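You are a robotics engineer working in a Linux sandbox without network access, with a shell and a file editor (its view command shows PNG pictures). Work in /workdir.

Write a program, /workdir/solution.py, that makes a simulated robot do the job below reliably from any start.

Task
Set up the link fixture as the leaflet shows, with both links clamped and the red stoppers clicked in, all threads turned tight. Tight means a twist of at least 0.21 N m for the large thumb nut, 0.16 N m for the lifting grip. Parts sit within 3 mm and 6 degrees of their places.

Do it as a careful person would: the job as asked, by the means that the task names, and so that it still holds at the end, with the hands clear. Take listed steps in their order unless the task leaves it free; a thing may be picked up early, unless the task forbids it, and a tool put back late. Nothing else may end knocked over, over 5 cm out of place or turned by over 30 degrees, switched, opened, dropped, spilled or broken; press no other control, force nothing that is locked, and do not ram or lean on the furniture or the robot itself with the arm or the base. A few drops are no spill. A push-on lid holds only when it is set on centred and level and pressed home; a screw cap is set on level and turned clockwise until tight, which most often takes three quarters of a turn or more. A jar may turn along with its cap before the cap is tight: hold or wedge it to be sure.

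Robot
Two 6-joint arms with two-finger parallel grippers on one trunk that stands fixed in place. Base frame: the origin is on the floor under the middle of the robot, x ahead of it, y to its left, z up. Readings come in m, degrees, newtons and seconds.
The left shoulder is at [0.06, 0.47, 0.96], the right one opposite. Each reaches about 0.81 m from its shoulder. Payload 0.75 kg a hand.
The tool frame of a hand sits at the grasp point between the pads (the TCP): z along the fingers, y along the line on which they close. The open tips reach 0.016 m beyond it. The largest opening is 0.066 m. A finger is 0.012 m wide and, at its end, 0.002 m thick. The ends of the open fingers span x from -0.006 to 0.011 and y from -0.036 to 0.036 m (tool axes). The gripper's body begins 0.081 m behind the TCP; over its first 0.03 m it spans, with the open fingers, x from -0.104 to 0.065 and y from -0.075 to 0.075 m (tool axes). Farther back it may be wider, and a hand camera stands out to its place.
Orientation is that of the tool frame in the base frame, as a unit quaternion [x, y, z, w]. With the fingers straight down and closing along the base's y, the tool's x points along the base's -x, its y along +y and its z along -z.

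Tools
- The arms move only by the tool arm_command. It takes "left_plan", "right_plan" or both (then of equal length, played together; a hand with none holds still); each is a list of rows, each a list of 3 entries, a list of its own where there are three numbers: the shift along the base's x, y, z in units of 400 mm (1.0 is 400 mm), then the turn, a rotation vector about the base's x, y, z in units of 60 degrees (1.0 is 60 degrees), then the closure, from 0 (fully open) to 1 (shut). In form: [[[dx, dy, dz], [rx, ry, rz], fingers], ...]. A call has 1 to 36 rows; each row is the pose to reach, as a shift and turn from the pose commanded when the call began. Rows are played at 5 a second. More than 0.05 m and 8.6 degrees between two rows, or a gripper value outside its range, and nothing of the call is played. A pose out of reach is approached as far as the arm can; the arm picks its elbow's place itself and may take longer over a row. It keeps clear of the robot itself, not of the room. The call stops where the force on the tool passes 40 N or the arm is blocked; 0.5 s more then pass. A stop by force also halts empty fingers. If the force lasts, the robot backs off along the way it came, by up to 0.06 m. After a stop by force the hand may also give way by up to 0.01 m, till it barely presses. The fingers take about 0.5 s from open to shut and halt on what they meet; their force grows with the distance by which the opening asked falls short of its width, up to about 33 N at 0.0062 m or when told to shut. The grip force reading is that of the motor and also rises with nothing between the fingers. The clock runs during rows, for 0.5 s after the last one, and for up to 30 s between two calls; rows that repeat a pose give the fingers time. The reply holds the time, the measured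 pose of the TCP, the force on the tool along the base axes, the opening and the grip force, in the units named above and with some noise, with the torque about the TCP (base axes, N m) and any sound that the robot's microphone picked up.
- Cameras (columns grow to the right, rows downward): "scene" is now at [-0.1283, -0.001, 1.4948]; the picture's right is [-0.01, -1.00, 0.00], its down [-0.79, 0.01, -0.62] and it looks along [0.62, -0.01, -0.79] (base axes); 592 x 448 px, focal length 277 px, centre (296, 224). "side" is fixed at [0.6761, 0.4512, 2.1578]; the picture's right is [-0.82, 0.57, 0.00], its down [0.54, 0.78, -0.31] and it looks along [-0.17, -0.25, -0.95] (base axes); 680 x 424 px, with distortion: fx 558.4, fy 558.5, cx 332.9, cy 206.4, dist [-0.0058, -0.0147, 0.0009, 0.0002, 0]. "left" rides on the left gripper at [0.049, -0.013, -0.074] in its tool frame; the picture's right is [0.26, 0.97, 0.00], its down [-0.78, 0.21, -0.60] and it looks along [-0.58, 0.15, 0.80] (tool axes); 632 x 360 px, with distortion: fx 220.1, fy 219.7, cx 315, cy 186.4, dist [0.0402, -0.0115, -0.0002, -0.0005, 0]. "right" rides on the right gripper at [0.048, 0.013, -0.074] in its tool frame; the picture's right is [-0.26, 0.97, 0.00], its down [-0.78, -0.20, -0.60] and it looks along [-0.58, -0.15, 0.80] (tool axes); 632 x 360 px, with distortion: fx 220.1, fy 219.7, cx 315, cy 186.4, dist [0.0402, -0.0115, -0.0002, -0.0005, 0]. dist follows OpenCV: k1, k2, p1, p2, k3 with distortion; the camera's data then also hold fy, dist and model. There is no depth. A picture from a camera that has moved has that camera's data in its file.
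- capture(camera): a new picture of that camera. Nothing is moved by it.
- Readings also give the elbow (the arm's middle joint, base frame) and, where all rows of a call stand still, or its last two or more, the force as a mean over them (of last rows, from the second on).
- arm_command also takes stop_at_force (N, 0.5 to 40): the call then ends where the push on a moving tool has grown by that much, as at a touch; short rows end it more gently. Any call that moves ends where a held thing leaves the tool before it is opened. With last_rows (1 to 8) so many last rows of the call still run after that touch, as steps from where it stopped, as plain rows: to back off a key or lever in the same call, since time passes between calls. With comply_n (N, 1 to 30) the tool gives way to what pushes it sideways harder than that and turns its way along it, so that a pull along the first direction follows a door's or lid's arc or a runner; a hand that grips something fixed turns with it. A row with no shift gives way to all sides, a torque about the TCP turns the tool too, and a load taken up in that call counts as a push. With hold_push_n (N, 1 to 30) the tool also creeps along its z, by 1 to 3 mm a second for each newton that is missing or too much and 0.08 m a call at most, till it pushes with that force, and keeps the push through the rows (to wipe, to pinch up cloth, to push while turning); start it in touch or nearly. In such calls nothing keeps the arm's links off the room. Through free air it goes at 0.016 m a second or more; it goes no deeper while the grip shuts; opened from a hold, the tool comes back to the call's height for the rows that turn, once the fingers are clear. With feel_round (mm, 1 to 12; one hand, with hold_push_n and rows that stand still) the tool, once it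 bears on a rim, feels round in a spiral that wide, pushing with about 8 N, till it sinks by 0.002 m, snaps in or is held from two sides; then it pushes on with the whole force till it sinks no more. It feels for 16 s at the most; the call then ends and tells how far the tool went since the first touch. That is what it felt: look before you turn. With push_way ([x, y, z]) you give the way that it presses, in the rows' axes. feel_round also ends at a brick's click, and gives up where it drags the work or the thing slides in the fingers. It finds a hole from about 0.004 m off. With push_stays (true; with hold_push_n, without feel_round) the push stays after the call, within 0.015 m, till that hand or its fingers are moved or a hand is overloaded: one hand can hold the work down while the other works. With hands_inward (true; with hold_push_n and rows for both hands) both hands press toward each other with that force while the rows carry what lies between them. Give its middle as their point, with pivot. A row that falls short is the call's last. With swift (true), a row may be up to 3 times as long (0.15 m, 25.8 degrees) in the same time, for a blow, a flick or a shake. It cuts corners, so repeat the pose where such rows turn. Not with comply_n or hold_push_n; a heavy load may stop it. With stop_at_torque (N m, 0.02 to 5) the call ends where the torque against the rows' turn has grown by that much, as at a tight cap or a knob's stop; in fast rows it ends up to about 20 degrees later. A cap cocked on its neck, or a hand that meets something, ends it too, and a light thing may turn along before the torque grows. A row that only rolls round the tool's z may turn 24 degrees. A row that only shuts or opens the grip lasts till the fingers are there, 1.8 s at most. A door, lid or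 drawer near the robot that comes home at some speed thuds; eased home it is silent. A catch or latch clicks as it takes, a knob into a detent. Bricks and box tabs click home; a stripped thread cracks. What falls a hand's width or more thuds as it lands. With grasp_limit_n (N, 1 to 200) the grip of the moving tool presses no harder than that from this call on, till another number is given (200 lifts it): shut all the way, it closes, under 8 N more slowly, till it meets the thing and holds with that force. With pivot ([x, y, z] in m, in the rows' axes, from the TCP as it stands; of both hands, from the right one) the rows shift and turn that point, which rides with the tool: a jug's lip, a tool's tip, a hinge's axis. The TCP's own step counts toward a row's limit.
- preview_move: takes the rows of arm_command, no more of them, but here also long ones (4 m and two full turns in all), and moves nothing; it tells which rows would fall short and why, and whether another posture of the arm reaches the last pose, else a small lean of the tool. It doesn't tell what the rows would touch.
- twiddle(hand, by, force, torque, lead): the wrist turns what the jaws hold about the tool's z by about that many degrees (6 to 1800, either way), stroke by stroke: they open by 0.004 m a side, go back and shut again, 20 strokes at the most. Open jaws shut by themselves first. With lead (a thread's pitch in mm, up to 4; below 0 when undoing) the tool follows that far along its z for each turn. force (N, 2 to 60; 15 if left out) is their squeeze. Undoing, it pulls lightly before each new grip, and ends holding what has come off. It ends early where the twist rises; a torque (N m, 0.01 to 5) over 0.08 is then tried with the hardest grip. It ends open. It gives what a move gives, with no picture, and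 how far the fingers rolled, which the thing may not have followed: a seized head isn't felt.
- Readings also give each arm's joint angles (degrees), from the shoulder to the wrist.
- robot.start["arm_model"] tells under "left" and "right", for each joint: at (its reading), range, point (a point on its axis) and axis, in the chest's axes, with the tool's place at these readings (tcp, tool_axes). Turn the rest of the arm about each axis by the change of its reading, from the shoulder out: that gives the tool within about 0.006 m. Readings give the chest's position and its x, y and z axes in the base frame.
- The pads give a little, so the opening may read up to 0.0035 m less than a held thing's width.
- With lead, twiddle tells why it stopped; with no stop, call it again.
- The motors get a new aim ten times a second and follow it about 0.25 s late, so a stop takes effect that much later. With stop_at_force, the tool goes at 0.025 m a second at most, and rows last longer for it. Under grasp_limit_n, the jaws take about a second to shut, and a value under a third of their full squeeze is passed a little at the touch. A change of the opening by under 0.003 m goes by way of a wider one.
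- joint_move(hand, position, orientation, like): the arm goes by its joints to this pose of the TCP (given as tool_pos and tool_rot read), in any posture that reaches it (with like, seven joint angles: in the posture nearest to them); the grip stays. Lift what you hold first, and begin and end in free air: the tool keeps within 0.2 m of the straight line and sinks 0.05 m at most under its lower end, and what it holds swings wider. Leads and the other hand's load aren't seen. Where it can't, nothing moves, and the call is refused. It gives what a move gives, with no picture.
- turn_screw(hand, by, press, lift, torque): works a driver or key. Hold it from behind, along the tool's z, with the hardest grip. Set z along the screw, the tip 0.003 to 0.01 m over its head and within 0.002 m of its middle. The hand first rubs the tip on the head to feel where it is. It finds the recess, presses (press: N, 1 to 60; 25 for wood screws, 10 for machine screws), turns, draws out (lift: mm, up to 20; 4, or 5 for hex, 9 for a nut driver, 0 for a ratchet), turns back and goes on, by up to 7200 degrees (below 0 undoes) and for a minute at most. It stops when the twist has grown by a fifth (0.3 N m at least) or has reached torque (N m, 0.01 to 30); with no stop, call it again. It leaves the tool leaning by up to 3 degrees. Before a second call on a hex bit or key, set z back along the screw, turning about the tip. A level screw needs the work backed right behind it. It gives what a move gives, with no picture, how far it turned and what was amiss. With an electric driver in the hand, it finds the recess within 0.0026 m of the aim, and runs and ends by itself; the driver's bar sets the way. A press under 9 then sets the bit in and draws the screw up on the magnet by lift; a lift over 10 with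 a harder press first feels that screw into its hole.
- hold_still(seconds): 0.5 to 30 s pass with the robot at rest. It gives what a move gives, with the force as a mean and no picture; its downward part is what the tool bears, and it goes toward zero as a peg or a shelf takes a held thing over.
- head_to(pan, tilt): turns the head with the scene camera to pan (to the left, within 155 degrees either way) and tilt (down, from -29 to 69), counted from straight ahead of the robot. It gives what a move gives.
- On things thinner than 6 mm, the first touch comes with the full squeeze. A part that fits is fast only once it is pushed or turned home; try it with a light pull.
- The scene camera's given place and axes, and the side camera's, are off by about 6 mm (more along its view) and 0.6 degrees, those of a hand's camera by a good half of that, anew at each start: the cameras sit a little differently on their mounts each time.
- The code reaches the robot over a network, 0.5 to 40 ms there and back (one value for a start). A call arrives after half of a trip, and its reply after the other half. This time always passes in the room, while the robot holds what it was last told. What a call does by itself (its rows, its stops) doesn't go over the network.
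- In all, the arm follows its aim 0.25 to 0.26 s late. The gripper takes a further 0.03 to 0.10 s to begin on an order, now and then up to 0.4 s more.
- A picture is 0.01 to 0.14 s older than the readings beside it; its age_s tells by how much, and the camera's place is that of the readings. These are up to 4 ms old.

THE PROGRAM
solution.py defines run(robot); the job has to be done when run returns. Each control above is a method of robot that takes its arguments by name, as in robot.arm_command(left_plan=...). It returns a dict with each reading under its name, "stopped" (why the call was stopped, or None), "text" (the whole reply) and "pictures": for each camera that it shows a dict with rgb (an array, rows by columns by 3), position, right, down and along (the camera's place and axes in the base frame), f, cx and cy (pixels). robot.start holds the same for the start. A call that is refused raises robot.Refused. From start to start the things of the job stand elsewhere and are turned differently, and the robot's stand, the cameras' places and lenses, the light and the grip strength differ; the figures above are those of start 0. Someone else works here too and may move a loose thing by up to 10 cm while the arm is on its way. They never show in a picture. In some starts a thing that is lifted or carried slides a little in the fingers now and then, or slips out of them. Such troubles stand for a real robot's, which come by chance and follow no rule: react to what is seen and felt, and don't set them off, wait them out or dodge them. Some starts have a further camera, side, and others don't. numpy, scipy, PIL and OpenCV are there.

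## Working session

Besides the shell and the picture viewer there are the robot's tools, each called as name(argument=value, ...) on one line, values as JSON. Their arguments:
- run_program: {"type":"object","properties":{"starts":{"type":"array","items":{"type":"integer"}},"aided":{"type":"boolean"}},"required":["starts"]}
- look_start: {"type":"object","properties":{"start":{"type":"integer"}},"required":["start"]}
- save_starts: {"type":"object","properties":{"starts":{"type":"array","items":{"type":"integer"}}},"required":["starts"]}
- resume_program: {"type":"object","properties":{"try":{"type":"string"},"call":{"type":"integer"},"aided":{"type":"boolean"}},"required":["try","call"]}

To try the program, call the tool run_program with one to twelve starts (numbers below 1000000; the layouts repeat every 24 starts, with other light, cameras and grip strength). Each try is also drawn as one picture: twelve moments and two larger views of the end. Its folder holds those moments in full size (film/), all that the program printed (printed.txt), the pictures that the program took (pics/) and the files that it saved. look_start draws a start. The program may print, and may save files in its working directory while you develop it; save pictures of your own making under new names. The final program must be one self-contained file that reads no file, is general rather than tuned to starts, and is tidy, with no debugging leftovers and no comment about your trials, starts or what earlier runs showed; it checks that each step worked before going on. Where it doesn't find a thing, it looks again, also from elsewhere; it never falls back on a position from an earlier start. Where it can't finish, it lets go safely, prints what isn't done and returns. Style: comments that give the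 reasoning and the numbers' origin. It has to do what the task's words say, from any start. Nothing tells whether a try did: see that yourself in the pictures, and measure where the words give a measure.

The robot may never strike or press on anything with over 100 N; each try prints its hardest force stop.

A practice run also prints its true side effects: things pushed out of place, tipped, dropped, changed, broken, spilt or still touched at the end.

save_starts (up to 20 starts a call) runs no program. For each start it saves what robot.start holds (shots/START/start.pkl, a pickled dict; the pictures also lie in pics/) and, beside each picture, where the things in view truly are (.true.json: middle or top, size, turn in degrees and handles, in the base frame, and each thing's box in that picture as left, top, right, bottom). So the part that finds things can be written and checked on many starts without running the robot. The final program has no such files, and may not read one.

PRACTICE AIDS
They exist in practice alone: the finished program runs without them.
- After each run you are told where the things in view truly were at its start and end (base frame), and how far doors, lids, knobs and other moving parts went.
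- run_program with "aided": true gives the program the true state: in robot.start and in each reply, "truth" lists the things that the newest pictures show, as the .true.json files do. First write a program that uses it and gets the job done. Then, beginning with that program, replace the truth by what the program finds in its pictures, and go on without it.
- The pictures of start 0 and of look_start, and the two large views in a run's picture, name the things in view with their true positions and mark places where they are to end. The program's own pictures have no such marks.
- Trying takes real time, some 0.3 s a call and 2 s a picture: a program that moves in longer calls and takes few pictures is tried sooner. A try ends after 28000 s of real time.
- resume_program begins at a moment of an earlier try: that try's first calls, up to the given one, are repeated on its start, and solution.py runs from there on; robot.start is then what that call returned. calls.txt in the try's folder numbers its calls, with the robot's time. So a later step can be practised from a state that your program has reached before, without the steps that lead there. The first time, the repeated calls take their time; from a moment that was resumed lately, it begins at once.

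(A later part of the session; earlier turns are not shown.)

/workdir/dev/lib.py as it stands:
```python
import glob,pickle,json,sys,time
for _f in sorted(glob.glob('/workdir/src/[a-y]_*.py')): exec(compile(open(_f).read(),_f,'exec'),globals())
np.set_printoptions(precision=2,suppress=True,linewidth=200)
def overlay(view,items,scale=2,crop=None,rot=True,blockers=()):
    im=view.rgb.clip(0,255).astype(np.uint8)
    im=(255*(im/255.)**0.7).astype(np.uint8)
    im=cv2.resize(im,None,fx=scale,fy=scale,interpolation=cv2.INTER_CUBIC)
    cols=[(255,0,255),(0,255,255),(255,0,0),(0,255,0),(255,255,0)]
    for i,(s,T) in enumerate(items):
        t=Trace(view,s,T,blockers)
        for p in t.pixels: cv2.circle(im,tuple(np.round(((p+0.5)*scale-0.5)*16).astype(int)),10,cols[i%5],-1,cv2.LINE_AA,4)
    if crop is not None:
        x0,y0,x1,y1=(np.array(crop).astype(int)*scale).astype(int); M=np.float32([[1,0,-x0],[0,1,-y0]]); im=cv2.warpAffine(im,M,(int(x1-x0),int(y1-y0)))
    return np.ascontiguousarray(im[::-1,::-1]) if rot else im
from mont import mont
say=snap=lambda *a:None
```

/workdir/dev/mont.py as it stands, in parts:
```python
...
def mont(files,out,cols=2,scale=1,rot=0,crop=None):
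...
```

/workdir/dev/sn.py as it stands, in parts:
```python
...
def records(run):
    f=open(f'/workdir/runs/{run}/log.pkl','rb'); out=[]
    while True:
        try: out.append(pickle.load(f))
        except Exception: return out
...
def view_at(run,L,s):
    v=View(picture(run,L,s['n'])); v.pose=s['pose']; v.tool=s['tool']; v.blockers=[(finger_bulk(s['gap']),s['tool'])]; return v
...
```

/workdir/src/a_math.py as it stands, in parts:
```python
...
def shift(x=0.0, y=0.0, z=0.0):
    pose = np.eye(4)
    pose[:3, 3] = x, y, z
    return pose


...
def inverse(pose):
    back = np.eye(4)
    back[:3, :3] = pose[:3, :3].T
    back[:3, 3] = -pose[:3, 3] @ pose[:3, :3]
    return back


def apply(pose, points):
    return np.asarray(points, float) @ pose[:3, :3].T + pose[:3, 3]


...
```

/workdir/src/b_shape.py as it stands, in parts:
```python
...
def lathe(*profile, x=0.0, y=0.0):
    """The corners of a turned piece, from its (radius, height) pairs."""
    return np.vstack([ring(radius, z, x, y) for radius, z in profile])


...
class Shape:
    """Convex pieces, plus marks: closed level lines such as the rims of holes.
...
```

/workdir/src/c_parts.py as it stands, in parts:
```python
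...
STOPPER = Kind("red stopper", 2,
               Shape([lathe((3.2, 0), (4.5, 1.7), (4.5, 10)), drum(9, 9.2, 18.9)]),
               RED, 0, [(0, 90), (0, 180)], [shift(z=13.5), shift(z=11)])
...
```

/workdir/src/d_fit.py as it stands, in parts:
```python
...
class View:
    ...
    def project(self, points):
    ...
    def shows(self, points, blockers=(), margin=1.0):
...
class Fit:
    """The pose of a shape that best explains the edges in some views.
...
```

```bash
cd /workdir/dev && export OMP_NUM_THREADS=1; awk '($1>=121 && $1<=125)||$1==150||$1==379||$1==389' ../runs/012_start6/say.txt | grep refit; awk '($1>=260 && $1<=264)||$1==217' ../runs/012_start20/say.txt | grep refit; grep -h -A1 SLID ../runs/012_start14/say.txt ../runs/012_start3/say.txt | grep held; cat ../runs/012_start*/say.txt | awk '$3=="=="{k=$4$5} $3=="seated"{a[k]=a[k]" "$7} END{for(k in a) print k,a[k]}'; rm ../pics/a.png; python sn.py 70 2.2 012_start6:123,125,379,389 012_start20:262,264,217 012_start14:236
```

```text
123 214s refit 0.56 0.56 [-.42 -.16 -.38 -.08 -.02 -1.1]
125 217s refit 0.27 0.14 [.30 -.30 -1.0 .01 -.00 -.03]
150 258s refit 0.16 0.19 [1.6 2.1 -.88 .01 -.01 -6.0]
379 624s refit 0.33 0.36 [1.3 -.30 -1.3 -.14 .32 -.16]
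389 641s refit 0.33 0.36 [1.0 -.43 -.28 .00 .01 -3.4]
217 344s refit 0.33 0.34 [.27 -.78 -.40 -.05 .28 -.36]
262 418s refit 0.81 0.85 [1.4 .77 -1.8 .07 -.18 -3.0]
264 421s refit 0.37 0.08 [1.3 .35 -1.2 .14 -.21 -.58]
236 382s held 0.71 [.46 -.02 -10.1 -3.4 .40 .83] 16.40
312 500s held 0.82 [-1.9 -.88 3.4 6.8 -32.3 -.43] 16.40
127 203s held 0.66 [2.6 .52 -2.6 -.50 -.23 -.04] 16.10
439 679s held 0.73 [-.82 -.14 -2.5 -.40 .89 .19] 23.50
470 720s held 0.80 [-1.5 .40 -2.7 -1.3 -1.1 .90] 21.80
480 733s held 0.69 [-2.9 .04 -3.0 -.75 3.9 -.00] 21.80
locatingpin  .04 -.41 .06 .46 -.14 -.36 -.00 .36 .32 .41 .03 .55 .48 .82 .30 .60 .33 -.01 .21 .22 .04 .01 .08
washerat  -.37 .12 .25
heelpost  -.53 .33 -.30 -.09 .28 -.08 -.07 -.17 4.1 -.23
redstopper  1.7 1.1 2.2 1.2 1.1 .19 1.9 1.1 2.3 1.0 2.2 1.3
thumbnut  6.5 -1.7 -1.2 6.2 -1.2 -1.0
strapat  -.23 -.69 -.53 -1.3
linkat  -.65 -.73 -1.2 -.72 -.54
datumball  -.34 -1.1 -1.4
liftinggrip  4.1 -1.2 -1.2 3.7 1.4 -2.2
settingblock  -.00 -.13 .10 -.27
```

View /workdir/pics/a.png

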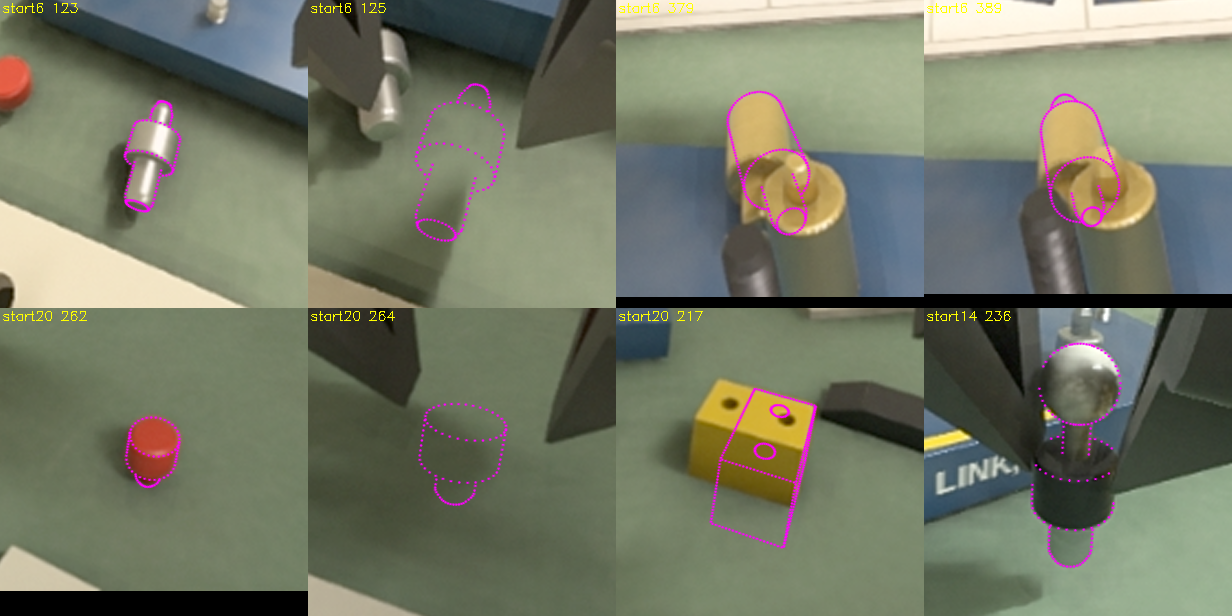

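```bash
cd /workdir/dev && export OMP_NUM_THREADS=1; cat > t1.py <<'E'
from sn import *
L=records('017_start20'); seen=set()
for t in L[5]['r']['truth']:
    if t['name'] not in seen or 'stop' in t['name']: print(t['name'],t['size'],t['foot_top_z'],t['tilt'])
    seen.add(t['name'])
ims=[]
for run in ('012_start20','012_start3'):
  L=records(run); S=[l for l in L if l.get('snap')=='seated' and l['items'][0][0]=='red stopper']; n0=S[1]['n']; P=S[1]['items'][0][1].copy(); P[2,3]=754
  c=[]
  for s in L:
    if 'snap' in s and s['n']>n0:
        d=s['pose'][:3,3]-P[:3,3]; loc=apply(inverse(s['pose']),P[:3,3])
        if loc[2]>0 and abs(loc[0]/loc[2])<1.2 and abs(loc[1]/loc[2])<.7: c.append((d[2],s['n'],s))
  k=0; last=0
  for dz,n,s in sorted(c,key=lambda e:e[0]):
    v=view_at(run,L,s)
    if abs(n-last)>8 and v.shows(apply(P,[(0,0,12),(0,9,12),(0,-9,12)])).all():
        q=v.project(apply(P,(0,0,12))); ims+=[overlay(v,[],5,np.r_[q-25,q+25]),overlay(v,[(STOPPER.shape,P)],5,np.r_[q-25,q+25])]; k+=1; last=n
        if k==2: break
mont(ims,'/workdir/pics/a.png',cols=4)
E
rm ../pics/a.png; python t1.py; grep -h -B3 -A1 pressed ../runs/012_start20/say.txt ../runs/012_start3/say.txt | cut -c1-90 | head -12
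```

```text
locating pin [0.018, 0.018, 0.037] [0.749, 0.786] 0
heel post [0.02, 0.02, 0.051] [0.749, 0.8] 0
datum ball pin [0.018, 0.018, 0.051] [0.74, 0.791] 0
setting block [0.04, 0.025, 0.025] [0.763, 0.788] 0
milled link [0.08, 0.036, 0.016] [0.775, 0.791] 0
fixture strap [0.024, 0.102, 0.012] [0.791, 0.803] 0
thick washer [0.023, 0.023, 0.005] [0.803, 0.808] 0
chip stopper [0.018, 0.018, 0.019] [0.736, 0.762] 90
chip stopper [0.018, 0.018, 0.019] [0.756, 0.775] 0
large thumb nut [0.03, 0.03, 0.016] [0.74, 0.756] 0
305 487s seated 0.91 [.38 -.17 1.9 -.18 .14 .03]
308 492s TEXT None ['heard: snap']
308 492s miss [.52 -.41 2.0] [.22 .29 .04] 5.90
309 493s pressed [.65 -.08 .18] [-1.1 .60 11.2]
312 496s plate 0.66 [-.28 -1.1 -.12]
--
306 471s seated 0.90 [.37 -.30 2.3 -.59 .16 .02]
309 476s TEXT None ['heard: snap']
309 476s miss [1.5 -.37 3.7] [-.21 -.81 -.26] 4.30
310 477s pressed [1.2 .56 1.9] [-.50 -1.0 10.7]
313 479s plate 0.60 [-3.6 -1.0 .16]
--
```

View /workdir/pics/a.png

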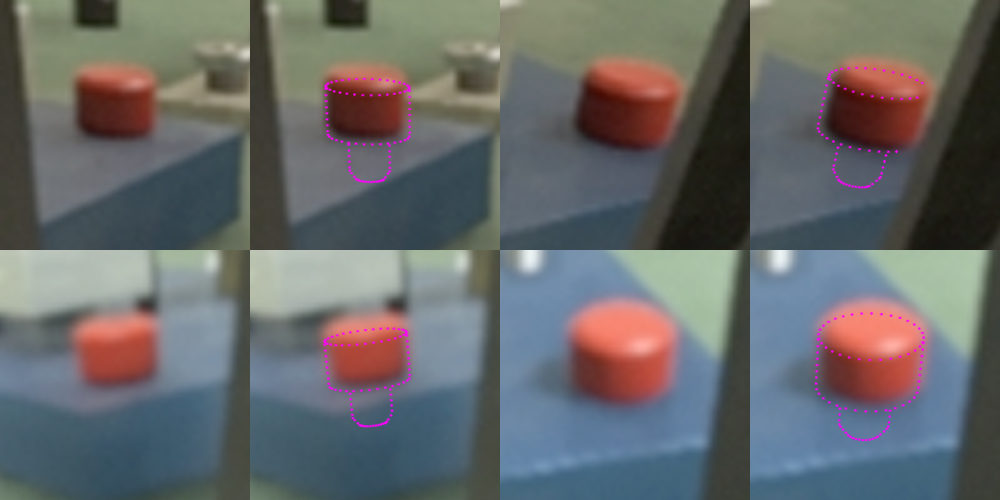

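```bash
cd /workdir/dev && export OMP_NUM_THREADS=1; cat > t1.py <<'E'
from sn import *
D=[]
for s in (0,3,14,20):
    run='012_start%d'%s; L=records(run); S=[l for l in L if 'snap' in l]
    for a,b,c in zip(S,S[1:],S[2:]):
        if (a['snap'],b['snap'],c['snap'])==('refit','refit','held') and b['items'][0][0]=='red stopper':
            P=shift(*b['items'][0][1][:2,3],740); D.append(([view_at(run,L,x) for x in (a,b)],P))
print(len(D))
def mk(p): return Shape([lathe((p[0]-1.2,0),(p[0],p[6]),(p[0],8)),lathe((p[1],7),(p[1],p[2]),(p[3],p[4]),(p[5],19))])
def score(p):
    sh=mk(p); F=[Fit(sh,v,P,P,(2,2,.7,.2,.2,.2),reaches=(3,2,1,.8)) for v,P in D]; return np.mean([f.match for f in F]),F
p=np.array([4.5,9,16.5,8,17.7,4,1.7]); best=score(p)[0]; print(best)
for st in (.5,.25):
  for i in range(7):
    for d in (st,-st):
        while True:
            q=p.copy(); q[i]+=d*(3 if i==5 else 1); sc=score(q)[0]
            if sc>best+.002 and q[4]<19 and q[5]>0: best,p=sc,q
            else: break
  print(p,best)
F=score(p)[1]; print([f.step[2].round(1) for f in F]); ims=[]
for (v,P),f in list(zip(D,F))[:4]:
    c=v[1].project(apply(f.pose,(0,0,10))); ims.append(overlay(v[1],[(mk(p),f.pose)],3.5,np.r_[c-38,c+38]))
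mont(ims,'/workdir/pics/a.png',cols=4)
E
rm ../pics/a.png; time python t1.py
```

```text
10
0.829014335656676
[ 5.5  9.  16.   8.  17.7  4.   1.7] 0.8499353400012094
[ 5.5  9.  16.   8.  17.7  4.   1.7] 0.8499353400012094
[np.float64(0.1), np.float64(0.1), np.float64(1.4), np.float64(-0.8), np.float64(-0.2), np.float64(0.2), np.float64(-0.3), np.float64(0.5), np.float64(-0.2), np.float64(-0.4)]
real	0m4.301s
user	0m4.094s
sys	0m0.132s
```

View /workdir/pics/a.png

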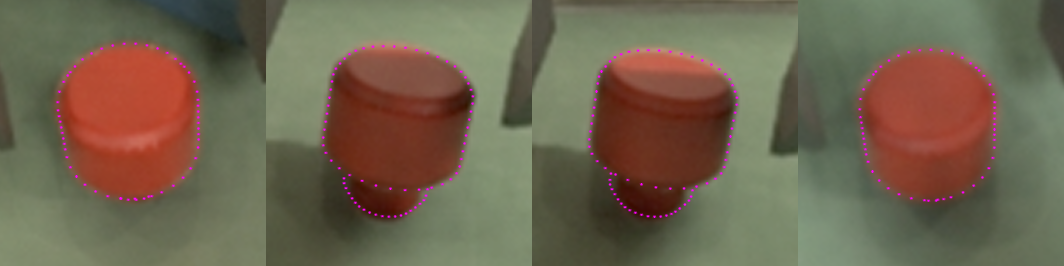

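```bash
cd /workdir && ls && ls src dev runs && wc -l src/*.py && cat build.py
```

```text
build.py
dev
pics
runs
shots
solution.py
src
start0
dev:
alldet.sh
base0.py
body1.py
brief.py
bundle.py
cal1.pkl
cal1.py
common.py
cu.py
det0.py
det1.py
det2.pkl
det2.py
det3.py
det4.py
det5.py
dyn.py
dyn10.py
dyn11.py
dyn12.py
dyn13.py
dyn14.py
dyn2.py
dyn3.py
dyn4.py
dyn5.py
dyn6.py
dyn7.py
dyn8.py
dyn9.py
err1.py
err2.py
err3.py
exp10.py
exp11.py
exp12.py
exp13.py
exp14.py
exp8.py
exp9.py
fing0.py
fing1.py
fing2.py
fing3.py
fing4.py
geo.py
harness.py
held1.py
leaf.py
lib.py
mont.py
o1.txt
o2.txt
ortho.py
parts1.py
parts2.py
plate1.pkl
plate1.py
plate2.pkl
plate2.py
plot.py
probes.py
reach.py
sn.py
stats.py
stats2.py
t1.py
t2.py

runs:
003_start0
004_start0
004_start5
004_start9
005_start0
005_start17
005_start5
005_start9
006_start0
006_start5
007_start0
007_start9
008_start12
008_start14
008_start20
008_start3
008_start6
008_start8
009_start0
009_start14
009_start3
010_start0
010_start3
010_start5
011_start1
011_start14
011_start2
011_start4
011_start5
011_start7
012_start0
012_start14
012_start20
012_start3
012_start5
012_start6
013_start0
014_start20
015_start20
016_start20
017_start20

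src:
a_math.py
b_shape.py
c_hand.py
c_parts.py
d_fit.py
e_kin.py
f_arm.py
g_plate.py
h_find.py
i_plan.py
j_bench.py
k_hold.py
l_mount.py
m_job.py
   91 src/a_math.py
   92 src/b_shape.py
   42 src/c_hand.py
  150 src/c_parts.py
  182 src/d_fit.py
   60 src/e_kin.py
  232 src/f_arm.py
   79 src/g_plate.py
  139 src/h_find.py
  117 src/i_plan.py
  220 src/j_bench.py
  105 src/k_hold.py
  137 src/l_mount.py
   43 src/m_job.py
 1689 total
import sys,glob,base64,re
src=''.join(open(f).read() for f in sorted(glob.glob('/workdir/src/[a-y]_*.py')))
if sys.argv[1]=='final':
    out=''.join(l for l in src.splitlines(True) if '#DBG' not in l).rstrip()+'\n'
else:
    res=None
    if len(sys.argv)>2: res=(int(sys.argv[3]),base64.b64encode(open(f'/workdir/runs/{sys.argv[2]}/ck_{sys.argv[3]}.pkl','rb').read()).decode())
    out=src+f'RESUME={res!r}\n'+open('/workdir/dev/harness.py').read()+open(f'/workdir/dev/{sys.argv[1]}.py').read()
compile(out,'solution.py','exec'); open('/workdir/solution.py','w').write(out); print(len(out.splitlines()),'lines')
```

```bash
cd /workdir && cat src/a_math.py src/b_shape.py src/c_hand.py src/c_parts.py
```

```text
from itertools import product

import cv2
import numpy as np
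from scipy.optimize import least_squares
from scipy.spatial import ConvexHull
from scipy.spatial.transform import Rotation

# ----------------------------------------------------------------------------
# Geometry. Lengths are in mm and angles in degrees; a pose is a 4 x 4 matrix.
# ----------------------------------------------------------------------------

UP = np.array([0.0, 0.0, 1.0])


def shift(x=0.0, y=0.0, z=0.0):
    pose = np.eye(4)
    pose[:3, 3] = x, y, z
    return pose


def turn(x=0.0, y=0.0, z=0.0):
    """The pose that turns by this rotation vector."""
    pose = np.eye(4)
    pose[:3, :3] = cv2.Rodrigues(np.radians([x, y, z]))[0]
    return pose


def inverse(pose):
    back = np.eye(4)
    back[:3, :3] = pose[:3, :3].T
    back[:3, 3] = -pose[:3, 3] @ pose[:3, :3]
    return back


def apply(pose, points):
    return np.asarray(points, float) @ pose[:3, :3].T + pose[:3, 3]


def rotation_vector(pose):
    return Rotation.from_matrix(pose[:3, :3]).as_rotvec(degrees=True)


def motion(step):
    """The pose for six numbers: a shift, then a rotation vector."""
    return shift(*step[:3]) @ turn(*step[3:])


def step_of(pose):
    return np.r_[pose[:3, 3], rotation_vector(pose)]


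def about(point, pose):
    """The same motion, but with its turn about this point."""
    return shift(*point) @ pose @ shift(*-np.asarray(point, float))


def unit(vectors):
    vectors = np.asarray(vectors, float)
    return vectors / (np.linalg.norm(vectors, axis=-1, keepdims=True) + 1e-12)


def bearing(vector):
    return np.degrees(np.arctan2(vector[1], vector[0]))


def angle_between(a, b):
    return np.degrees(np.arccos(np.clip(unit(a) @ unit(b), -1, 1)))


def wrap(angle, period=360.0):
    return (angle + period / 2) % period - period / 2


def swing(a, b):
    """The shortest turn that takes direction a to direction b."""
    return turn(*unit(np.cross(a, b)) * angle_between(a, b))


def raised(pose, height):
    return shift(z=height) @ pose


def line(start, end, stride):
    """The poses after start on a straight way to end; 6 mm of stride allow one degree."""
    move, rotation = (end - start)[:3, 3], rotation_vector(inverse(start) @ end)
    count = int(max(np.linalg.norm(move), 6 * np.linalg.norm(rotation)) / stride) + 1
    return [shift(*move * share) @ start @ turn(*rotation * share)
            for share in np.arange(1, count + 1) / count]


# ----------------------------------------------------------------------------
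# Shapes: unions of convex pieces, with points strung along their edges.
# ----------------------------------------------------------------------------

def ring(radius, z, x=0.0, y=0.0, count=32):
    angles = np.arange(count) * 2 * np.pi / count
    return np.c_[x + radius * np.cos(angles), y + radius * np.sin(angles), np.full(count, z)]


def lathe(*profile, x=0.0, y=0.0):
    """The corners of a turned piece, from its (radius, height) pairs."""
    return np.vstack([ring(radius, z, x, y) for radius, z in profile])


def box(length, width, bottom, top):
    return np.array([(x * length / 2, y * width / 2, z)
                     for x in (-1, 1) for y in (-1, 1) for z in (bottom, top)])


class Shape:
    """Convex pieces, plus marks: closed level lines such as the rims of holes.

    A mark is seen from above if its points run anticlockwise, else from below.
    """

    def __init__(self, pieces, marks=(), spacing=1.2):
        self.pieces = [np.asarray(piece, float) for piece in pieces]
        self.corners = np.vstack(self.pieces)
        self.middle = (self.corners.min(0) + self.corners.max(0)) / 2
        self.radius = np.linalg.norm(self.corners - self.middle, axis=1).max()
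        self.planes = []
        rows = []

        def string(a, b, face, other, outward):
            length = np.linalg.norm(b - a)
            count = max(1, round(length / spacing))
            for along in (np.arange(count) + 0.5) / count:
                rows.append(np.r_[a + (b - a) * along, (b - a) / length, face, other,
                                  outward, length / count])

        for piece in self.pieces:
            hull = ConvexHull(piece)
            self.planes.append(np.unique(hull.equations.round(5), axis=0))
            normals = hull.equations[:, :3]
            for face, k in zip(*np.nonzero(hull.neighbors > np.arange(len(normals))[:, None])):
                other = hull.neighbors[face, k]
                if normals[face] @ normals[other] < 0.99999:
                    a, b = piece[np.delete(hull.simplices[face], k)]
                    string(a, b, normals[face], normals[other], normals[face] + normals[other])
        solid_rows = len(rows)
        for mark in marks:
            normal = unit(np.cross(mark[1] - mark[0], mark[2] - mark[1]))
            for a, b in zip(mark, np.roll(mark, -1, axis=0)):
                string(a, b, normal, normal, np.cross(normal, b - a))
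        rows = np.array(rows)
        self.points, self.tangents, self.faces, self.others = np.split(rows[:, :12], 4, axis=1)
        self.outward, self.lengths = unit(rows[:, 12:15]), rows[:, 15]
        self.marked = np.arange(len(rows)) >= solid_rows
        # Faces that meet at over 50 degrees are lit differently enough to show their edge.
        self.sharp = (np.sum(self.faces * self.others, axis=1) < 0.64) | self.marked

    def distance(self, points):
        """How far these points lie outside the shape; too small near its corners."""
        return np.min([(points @ planes[:, :3].T + planes[:, 3]).max(1)
                       for planes in self.planes], axis=0)

    def hides(self, points, eye, margin=0.0):
        """Which points lie behind or in this shape, grown by margin (all in its frame)."""
        hidden = np.zeros(len(points), bool)
        rays = points - eye
        nearest = np.clip(rays @ (self.middle - eye) / np.sum(rays * rays, axis=1), 0, 1)
        miss = np.linalg.norm(eye + rays * nearest[:, None] - self.middle, axis=1)
        near = np.flatnonzero(miss < self.radius + 2 * abs(margin))
        for planes in self.planes if len(near) else ():
            rate = rays[near] @ planes[:, :3].T + 1e-12
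            cut = (margin - planes[:, :3] @ eye - planes[:, 3]) / rate
            enters = np.where(rate < 0, cut, 0).max(1).clip(0, None)
            leaves = np.where(rate > 0, cut, 1).min(1).clip(None, 1)
            hidden[near] |= enters < leaves
        return hidden

    def edges_seen(self, eye):
        """The numbers of the edge points seen from eye, and which are on the outline."""
        sight = eye - self.points
        front = np.sum(sight * self.faces, axis=1) > 0
        other = np.sum(sight * self.others, axis=1) > 0
        outline = front != other
        seen = np.flatnonzero(outline | (front & self.sharp))
        seen = seen[~self.hides(self.points[seen], eye, -0.02)]
        return seen, outline[seen]


# ----------------------------------------------------------------------------
# The gripper, in its tool frame. The finger's corners were triangulated from
# the hand cameras at several openings; y counts from the finger's inner tip.
# ----------------------------------------------------------------------------

FINGER_TIP = [(8.8, 0.1, 16.3), (-1.3, 0.1, 14.85), (8.8, 0.43, 16.3), (-1.3, 0.43, 14.85)]
FINGER_WAIST = [(-20.3, 5.4, -38.7), (19.3, 5.7, -38.7), (19.3, 26.4, -38.7), (-14, 26.4, -38.7)]
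FINGER_KNEE = [(x, y, z) for y in (6.3, 29) for x, z in
               ((20, -41), (24, -44.5), (27, -48), (28, -52), (26.5, -57), (12, -81), (-32, -81))]
WIDEST = 66.0
PAD = (3.5, 0.0, 11.0)  # the middle of the pad's last centimetre
# The gripper's body as the robot's description gives it: its front face and its far corners.
BODY = np.array([(x, y, -81) for x in np.linspace(-104, 65, 26) for y in np.linspace(-75, 75, 23)]
                + [(x, y, -150) for x in (-104, 65) for y in (-75, 75)])


def both_fingers(pieces, gap):
    return [(np.array(piece) + (0, gap / 2, 0)) * (1, side, 1)
            for piece in pieces for side in (1, -1)]


def finger_outline(gap):
    """The fingers' straight outer edges, by which a hand's camera is located."""
    shape = Shape(both_fingers([FINGER_TIP + FINGER_WAIST], gap))
    x, _, z = shape.points.T
    shape.lengths[(z < -38) | ((z < -23) & (x > 6))] = 0  # these run into or behind the knee
    shape.sharp[:] = False
    return shape


def finger_bulk(gap):
    pieces = [FINGER_TIP + FINGER_WAIST, FINGER_WAIST + FINGER_KNEE]
    return Shape(both_fingers(pieces, gap), spacing=100)


ONE_FINGER = Shape([FINGER_TIP + FINGER_WAIST, FINGER_WAIST + FINGER_KNEE], spacing=3).points


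def hand_points(gap):
    return np.vstack([*both_fingers([ONE_FINGER], gap), BODY])


# ----------------------------------------------------------------------------
# The fixture and its parts. Sizes were measured by fitting these shapes to
# close-up pictures; a part's frame lies under its middle when it stands upright.
# ----------------------------------------------------------------------------

TABLE = 740.0
PLATE_SIZE = (160.0, 296.0, 20.0)
PLATE_TOP = TABLE + 23  # it stands on low feet
PIN_HOLES = [(-43, -25), (-43, 25), (-43, -79), (-43, 79)]
POST_HOLES = [(38, -52), (38, 52)]
STOPPER_HOLES = [(-58, -127), (-58, 127)]
BALL_HOLE = (58, -122)
TALL_STUDS = [(0, -52), (0, 52)]
SHORT_STUDS = [(0, -127), (0, 127)]
DOWELS = [(58, 107), (58, 129)]


def drum(radius, bottom, top):
    return lathe((radius, bottom), (radius, top))


PLATE = Shape(
    [box(*PLATE_SIZE[:2], -PLATE_SIZE[2], 0)]
    + [lathe((3.6, -1), (3.6, 57.5), (2.4, 60), x=x, y=y) for x, y in TALL_STUDS]
    + [lathe((4, -1), (4, 9), (2.8, 11.4), x=x, y=y) for x, y in SHORT_STUDS]
    + [lathe((3.1, -1), (3.1, 6.5), (1.9, 10.3), x=x, y=y) for x, y in DOWELS],
    [ring(5, 0, x, y, 24) for x, y in [*PIN_HOLES, *POST_HOLES, *STOPPER_HOLES, BALL_HOLE]]
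    + [np.array([(-77.5, -60, 0.2), (-72.4, -60, 0.2), (-72.4, 60, 0.2), (-77.5, 60, 0.2)])],
    spacing=2.5)

SHANK = lathe((4, 0), (4.9, 1.8), (4.9, 15))
BALL = lathe(*[(8.1 * np.cos(angle), 42.9 + 8.1 * np.sin(angle))
               for angle in np.radians(np.arange(-78.75, 90, 11.25))])
WEDGE = [(x, y, z) for y in (-12, 12)
         for x, z in ((49.8, 0), (49.8, 12), (-34, 12), (-52.3, 4.5), (-52.3, 0))]

COLOURS = GREEN, PALE, DARK, YELLOW, RED, BLUE = range(6)  # brass counts as yellow


class Kind:
    """A sort of thing.

    fold: how many turns about its z leave it the same, 0 for any.
    rests: the turns (about x, y) from upright in which it can lie still.
    grips: where the pads may hold it, as poses whose y is the line on which they close.
    """

    def __init__(self, name, count, shape, colour, fold, rests=(), grips=(), pad=PAD):
        self.name, self.count, self.shape, self.fold = name, count, shape, fold
        self.colour, self.grips, self.pad = colour, grips, pad
        self.rests = []
        for tilt in [(0, 0), *rests]:
            x, y, _ = apply(turn(*tilt), shape.middle)
            self.rests.append(shift(-x, -y, -apply(turn(*tilt), shape.corners)[:, 2].min())
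                              @ turn(*tilt))


# A grip lies some 9 mm over the face that the part is set down on, so the tips stay clear.
PIN = Kind("locating pin", 4,
           Shape([SHANK, drum(9, 14.2, 25.5), lathe((4, 25), (4, 33.6), (2.6, 37))]),
           PALE, 0, [(0, 90)], [shift(z=22.5)])
POST = Kind("heel post", 2,
            Shape([SHANK, drum(10, 14, 41.6), lathe((4, 41), (4, 48), (2.7, 51))]),
            YELLOW, 0, [(0, 90)], [shift(z=28)])
BALL_PIN = Kind("datum ball pin", 1,
                Shape([SHANK, drum(9, 14.3, 26.2), drum(2.8, 25, 40), BALL]),
                PALE, 0, [(0, 92)], [shift(z=22.8)])
STOPPER = Kind("red stopper", 2,
               Shape([lathe((3.2, 0), (4.5, 1.7), (4.5, 10)), drum(9, 9.2, 18.9)]),
               RED, 0, [(0, 90), (0, 180)], [shift(z=13.5), shift(z=11)])
BLOCK = Kind("setting block", 1,
             Shape([box(40, 25, 0, 25)], [ring(3.4, 25, x) for x in (-11, 11)]),
             YELLOW, 2, [(90, 0)], [shift(z=12), shift(z=12) @ turn(z=90)])
LINK = Kind("link", 2,
            Shape([box(80, 36.4, 0, 16)], [ring(4.6, 16, x) for x in (-27, 27)]),
            PALE, 2, [(90, 0)], [shift(x, 0, 10) for x in (0, -12, 12, -24, 24)])
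STRAP = Kind("strap", 2, Shape([WEDGE], [ring(4.5, 12, x) for x in (0, 38)]),
             DARK, 1, [(0, 180), (90, 0), (-90, 0)],
             [shift(x, 0, 9) @ turn(z=way) for x in (0, -16, 16) for way in (0, 180)])
# The washer is so low that only a corner of each fingertip can hold it.
WASHER = Kind("washer", 2, Shape([drum(11.5, 0, 5)], [ring(4.5, 5)]),
              PALE, 0, [], [shift(z=-1.5), shift(z=3.4)], pad=(6.0, 0.0, 14.0))
NUT = Kind("thumb nut", 2, Shape([drum(15, 5, 16), drum(9, 0, 6)], [ring(4.3, 16)]),
           YELLOW, 0, [(0, 90), (0, 180)], [shift(z=12)])
GRIP = Kind("lifting grip", 2,
            Shape([lathe((15, 35.2), (15, 46.5), (12.2, 50)), drum(10, 1, 36),
                   drum(10.8, 0, 11.3)]),
            DARK, 0, [(0, 83), (0, 180)], [shift(z=41)])
PARTS = [PIN, POST, BALL_PIN, STOPPER, BLOCK, LINK, STRAP, WASHER, NUT, GRIP]

# These stay where they are. The washers wait on the two pegs of the stand.
FIXTURE = Kind("plate", 1, PLATE, BLUE, 1)
RACK = Kind("rack", 1, Shape([box(144, 144, 0, 18)], spacing=2.5), PALE, 4)
STAND = Kind("washer stand", 1, Shape([box(94, 40, 0, 8)], spacing=2.5), PALE, 2)
STAND_PEGS = [shift(x, 0, 16) for x in (-28, 28)]
FULL_STAND = Kind("washer stand with its washers", 1,
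                  Shape(STAND.shape.pieces + [apply(peg, WASHER.shape.corners) for peg in STAND_PEGS],
                        spacing=2.5), PALE, 2)


class Thing:
    def __init__(self, kind, pose):
        self.kind, self.shape, self.pose = kind, kind.shape, pose
        self.seat = None

    @property
    def middle(self):
        return apply(self.pose, self.shape.middle)

    def distance(self, points):
        """The least distance of these points from the thing; negative if one is inside."""
        local = apply(inverse(self.pose), points)
        near = np.all((local > self.shape.corners.min(0) - 40)
                      & (local < self.shape.corners.max(0) + 40), axis=1)
        return self.shape.distance(local[near]).min(initial=40.0)

    def gaps(self, places, z):
        """How far each of these (x, y) places lies outside the thing, at the height z."""
        points = np.insert(places, 2, z, axis=-1).reshape(-1, 3)
        return self.shape.distance(apply(inverse(self.pose), points)).reshape(places.shape[:-1])


class Seat:
    """A part's place on the plate.

    entry: how far over it the part meets its hole or peg. let_go: how far over it the fingers
    open, because a thread begins there or because their tips would touch down.
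    """

    def __init__(self, kind, place, height, entry, let_go=0.0, yaw=0):
        self.kind, self.entry, self.let_go = kind, entry, let_go
        self.pose = shift(*place, height) @ turn(z=yaw)
        self.name = f"{kind.name} at x {place[0]}, y {place[1]} mm on the plate"


# The leaflet's steps 2 to 10, in its order.
SEATS = [
    *(Seat(PIN, hole, -14, 14) for hole in PIN_HOLES),
    *(Seat(POST, hole, -14, 14) for hole in POST_HOLES),
    Seat(BLOCK, (58, 118), 0, 10.3, yaw=90),
    Seat(BALL_PIN, BALL_HOLE, -14, 14),
    *(Seat(STOPPER, hole, -9, 9, 4) for hole in STOPPER_HOLES),
    *(Seat(LINK, (-43, y), 12, 11, yaw=90) for _, y in TALL_STUDS),
    *(Seat(STRAP, stud, 28, 32) for stud in TALL_STUDS),
    *(Seat(WASHER, stud, 40, 20, 10) for stud in TALL_STUDS),
    *(Seat(NUT, stud, 45, 15, 5) for stud in TALL_STUDS),
    *(Seat(GRIP, stud, 0, 11.4, 4.5) for stud in SHORT_STUDS),
]
```

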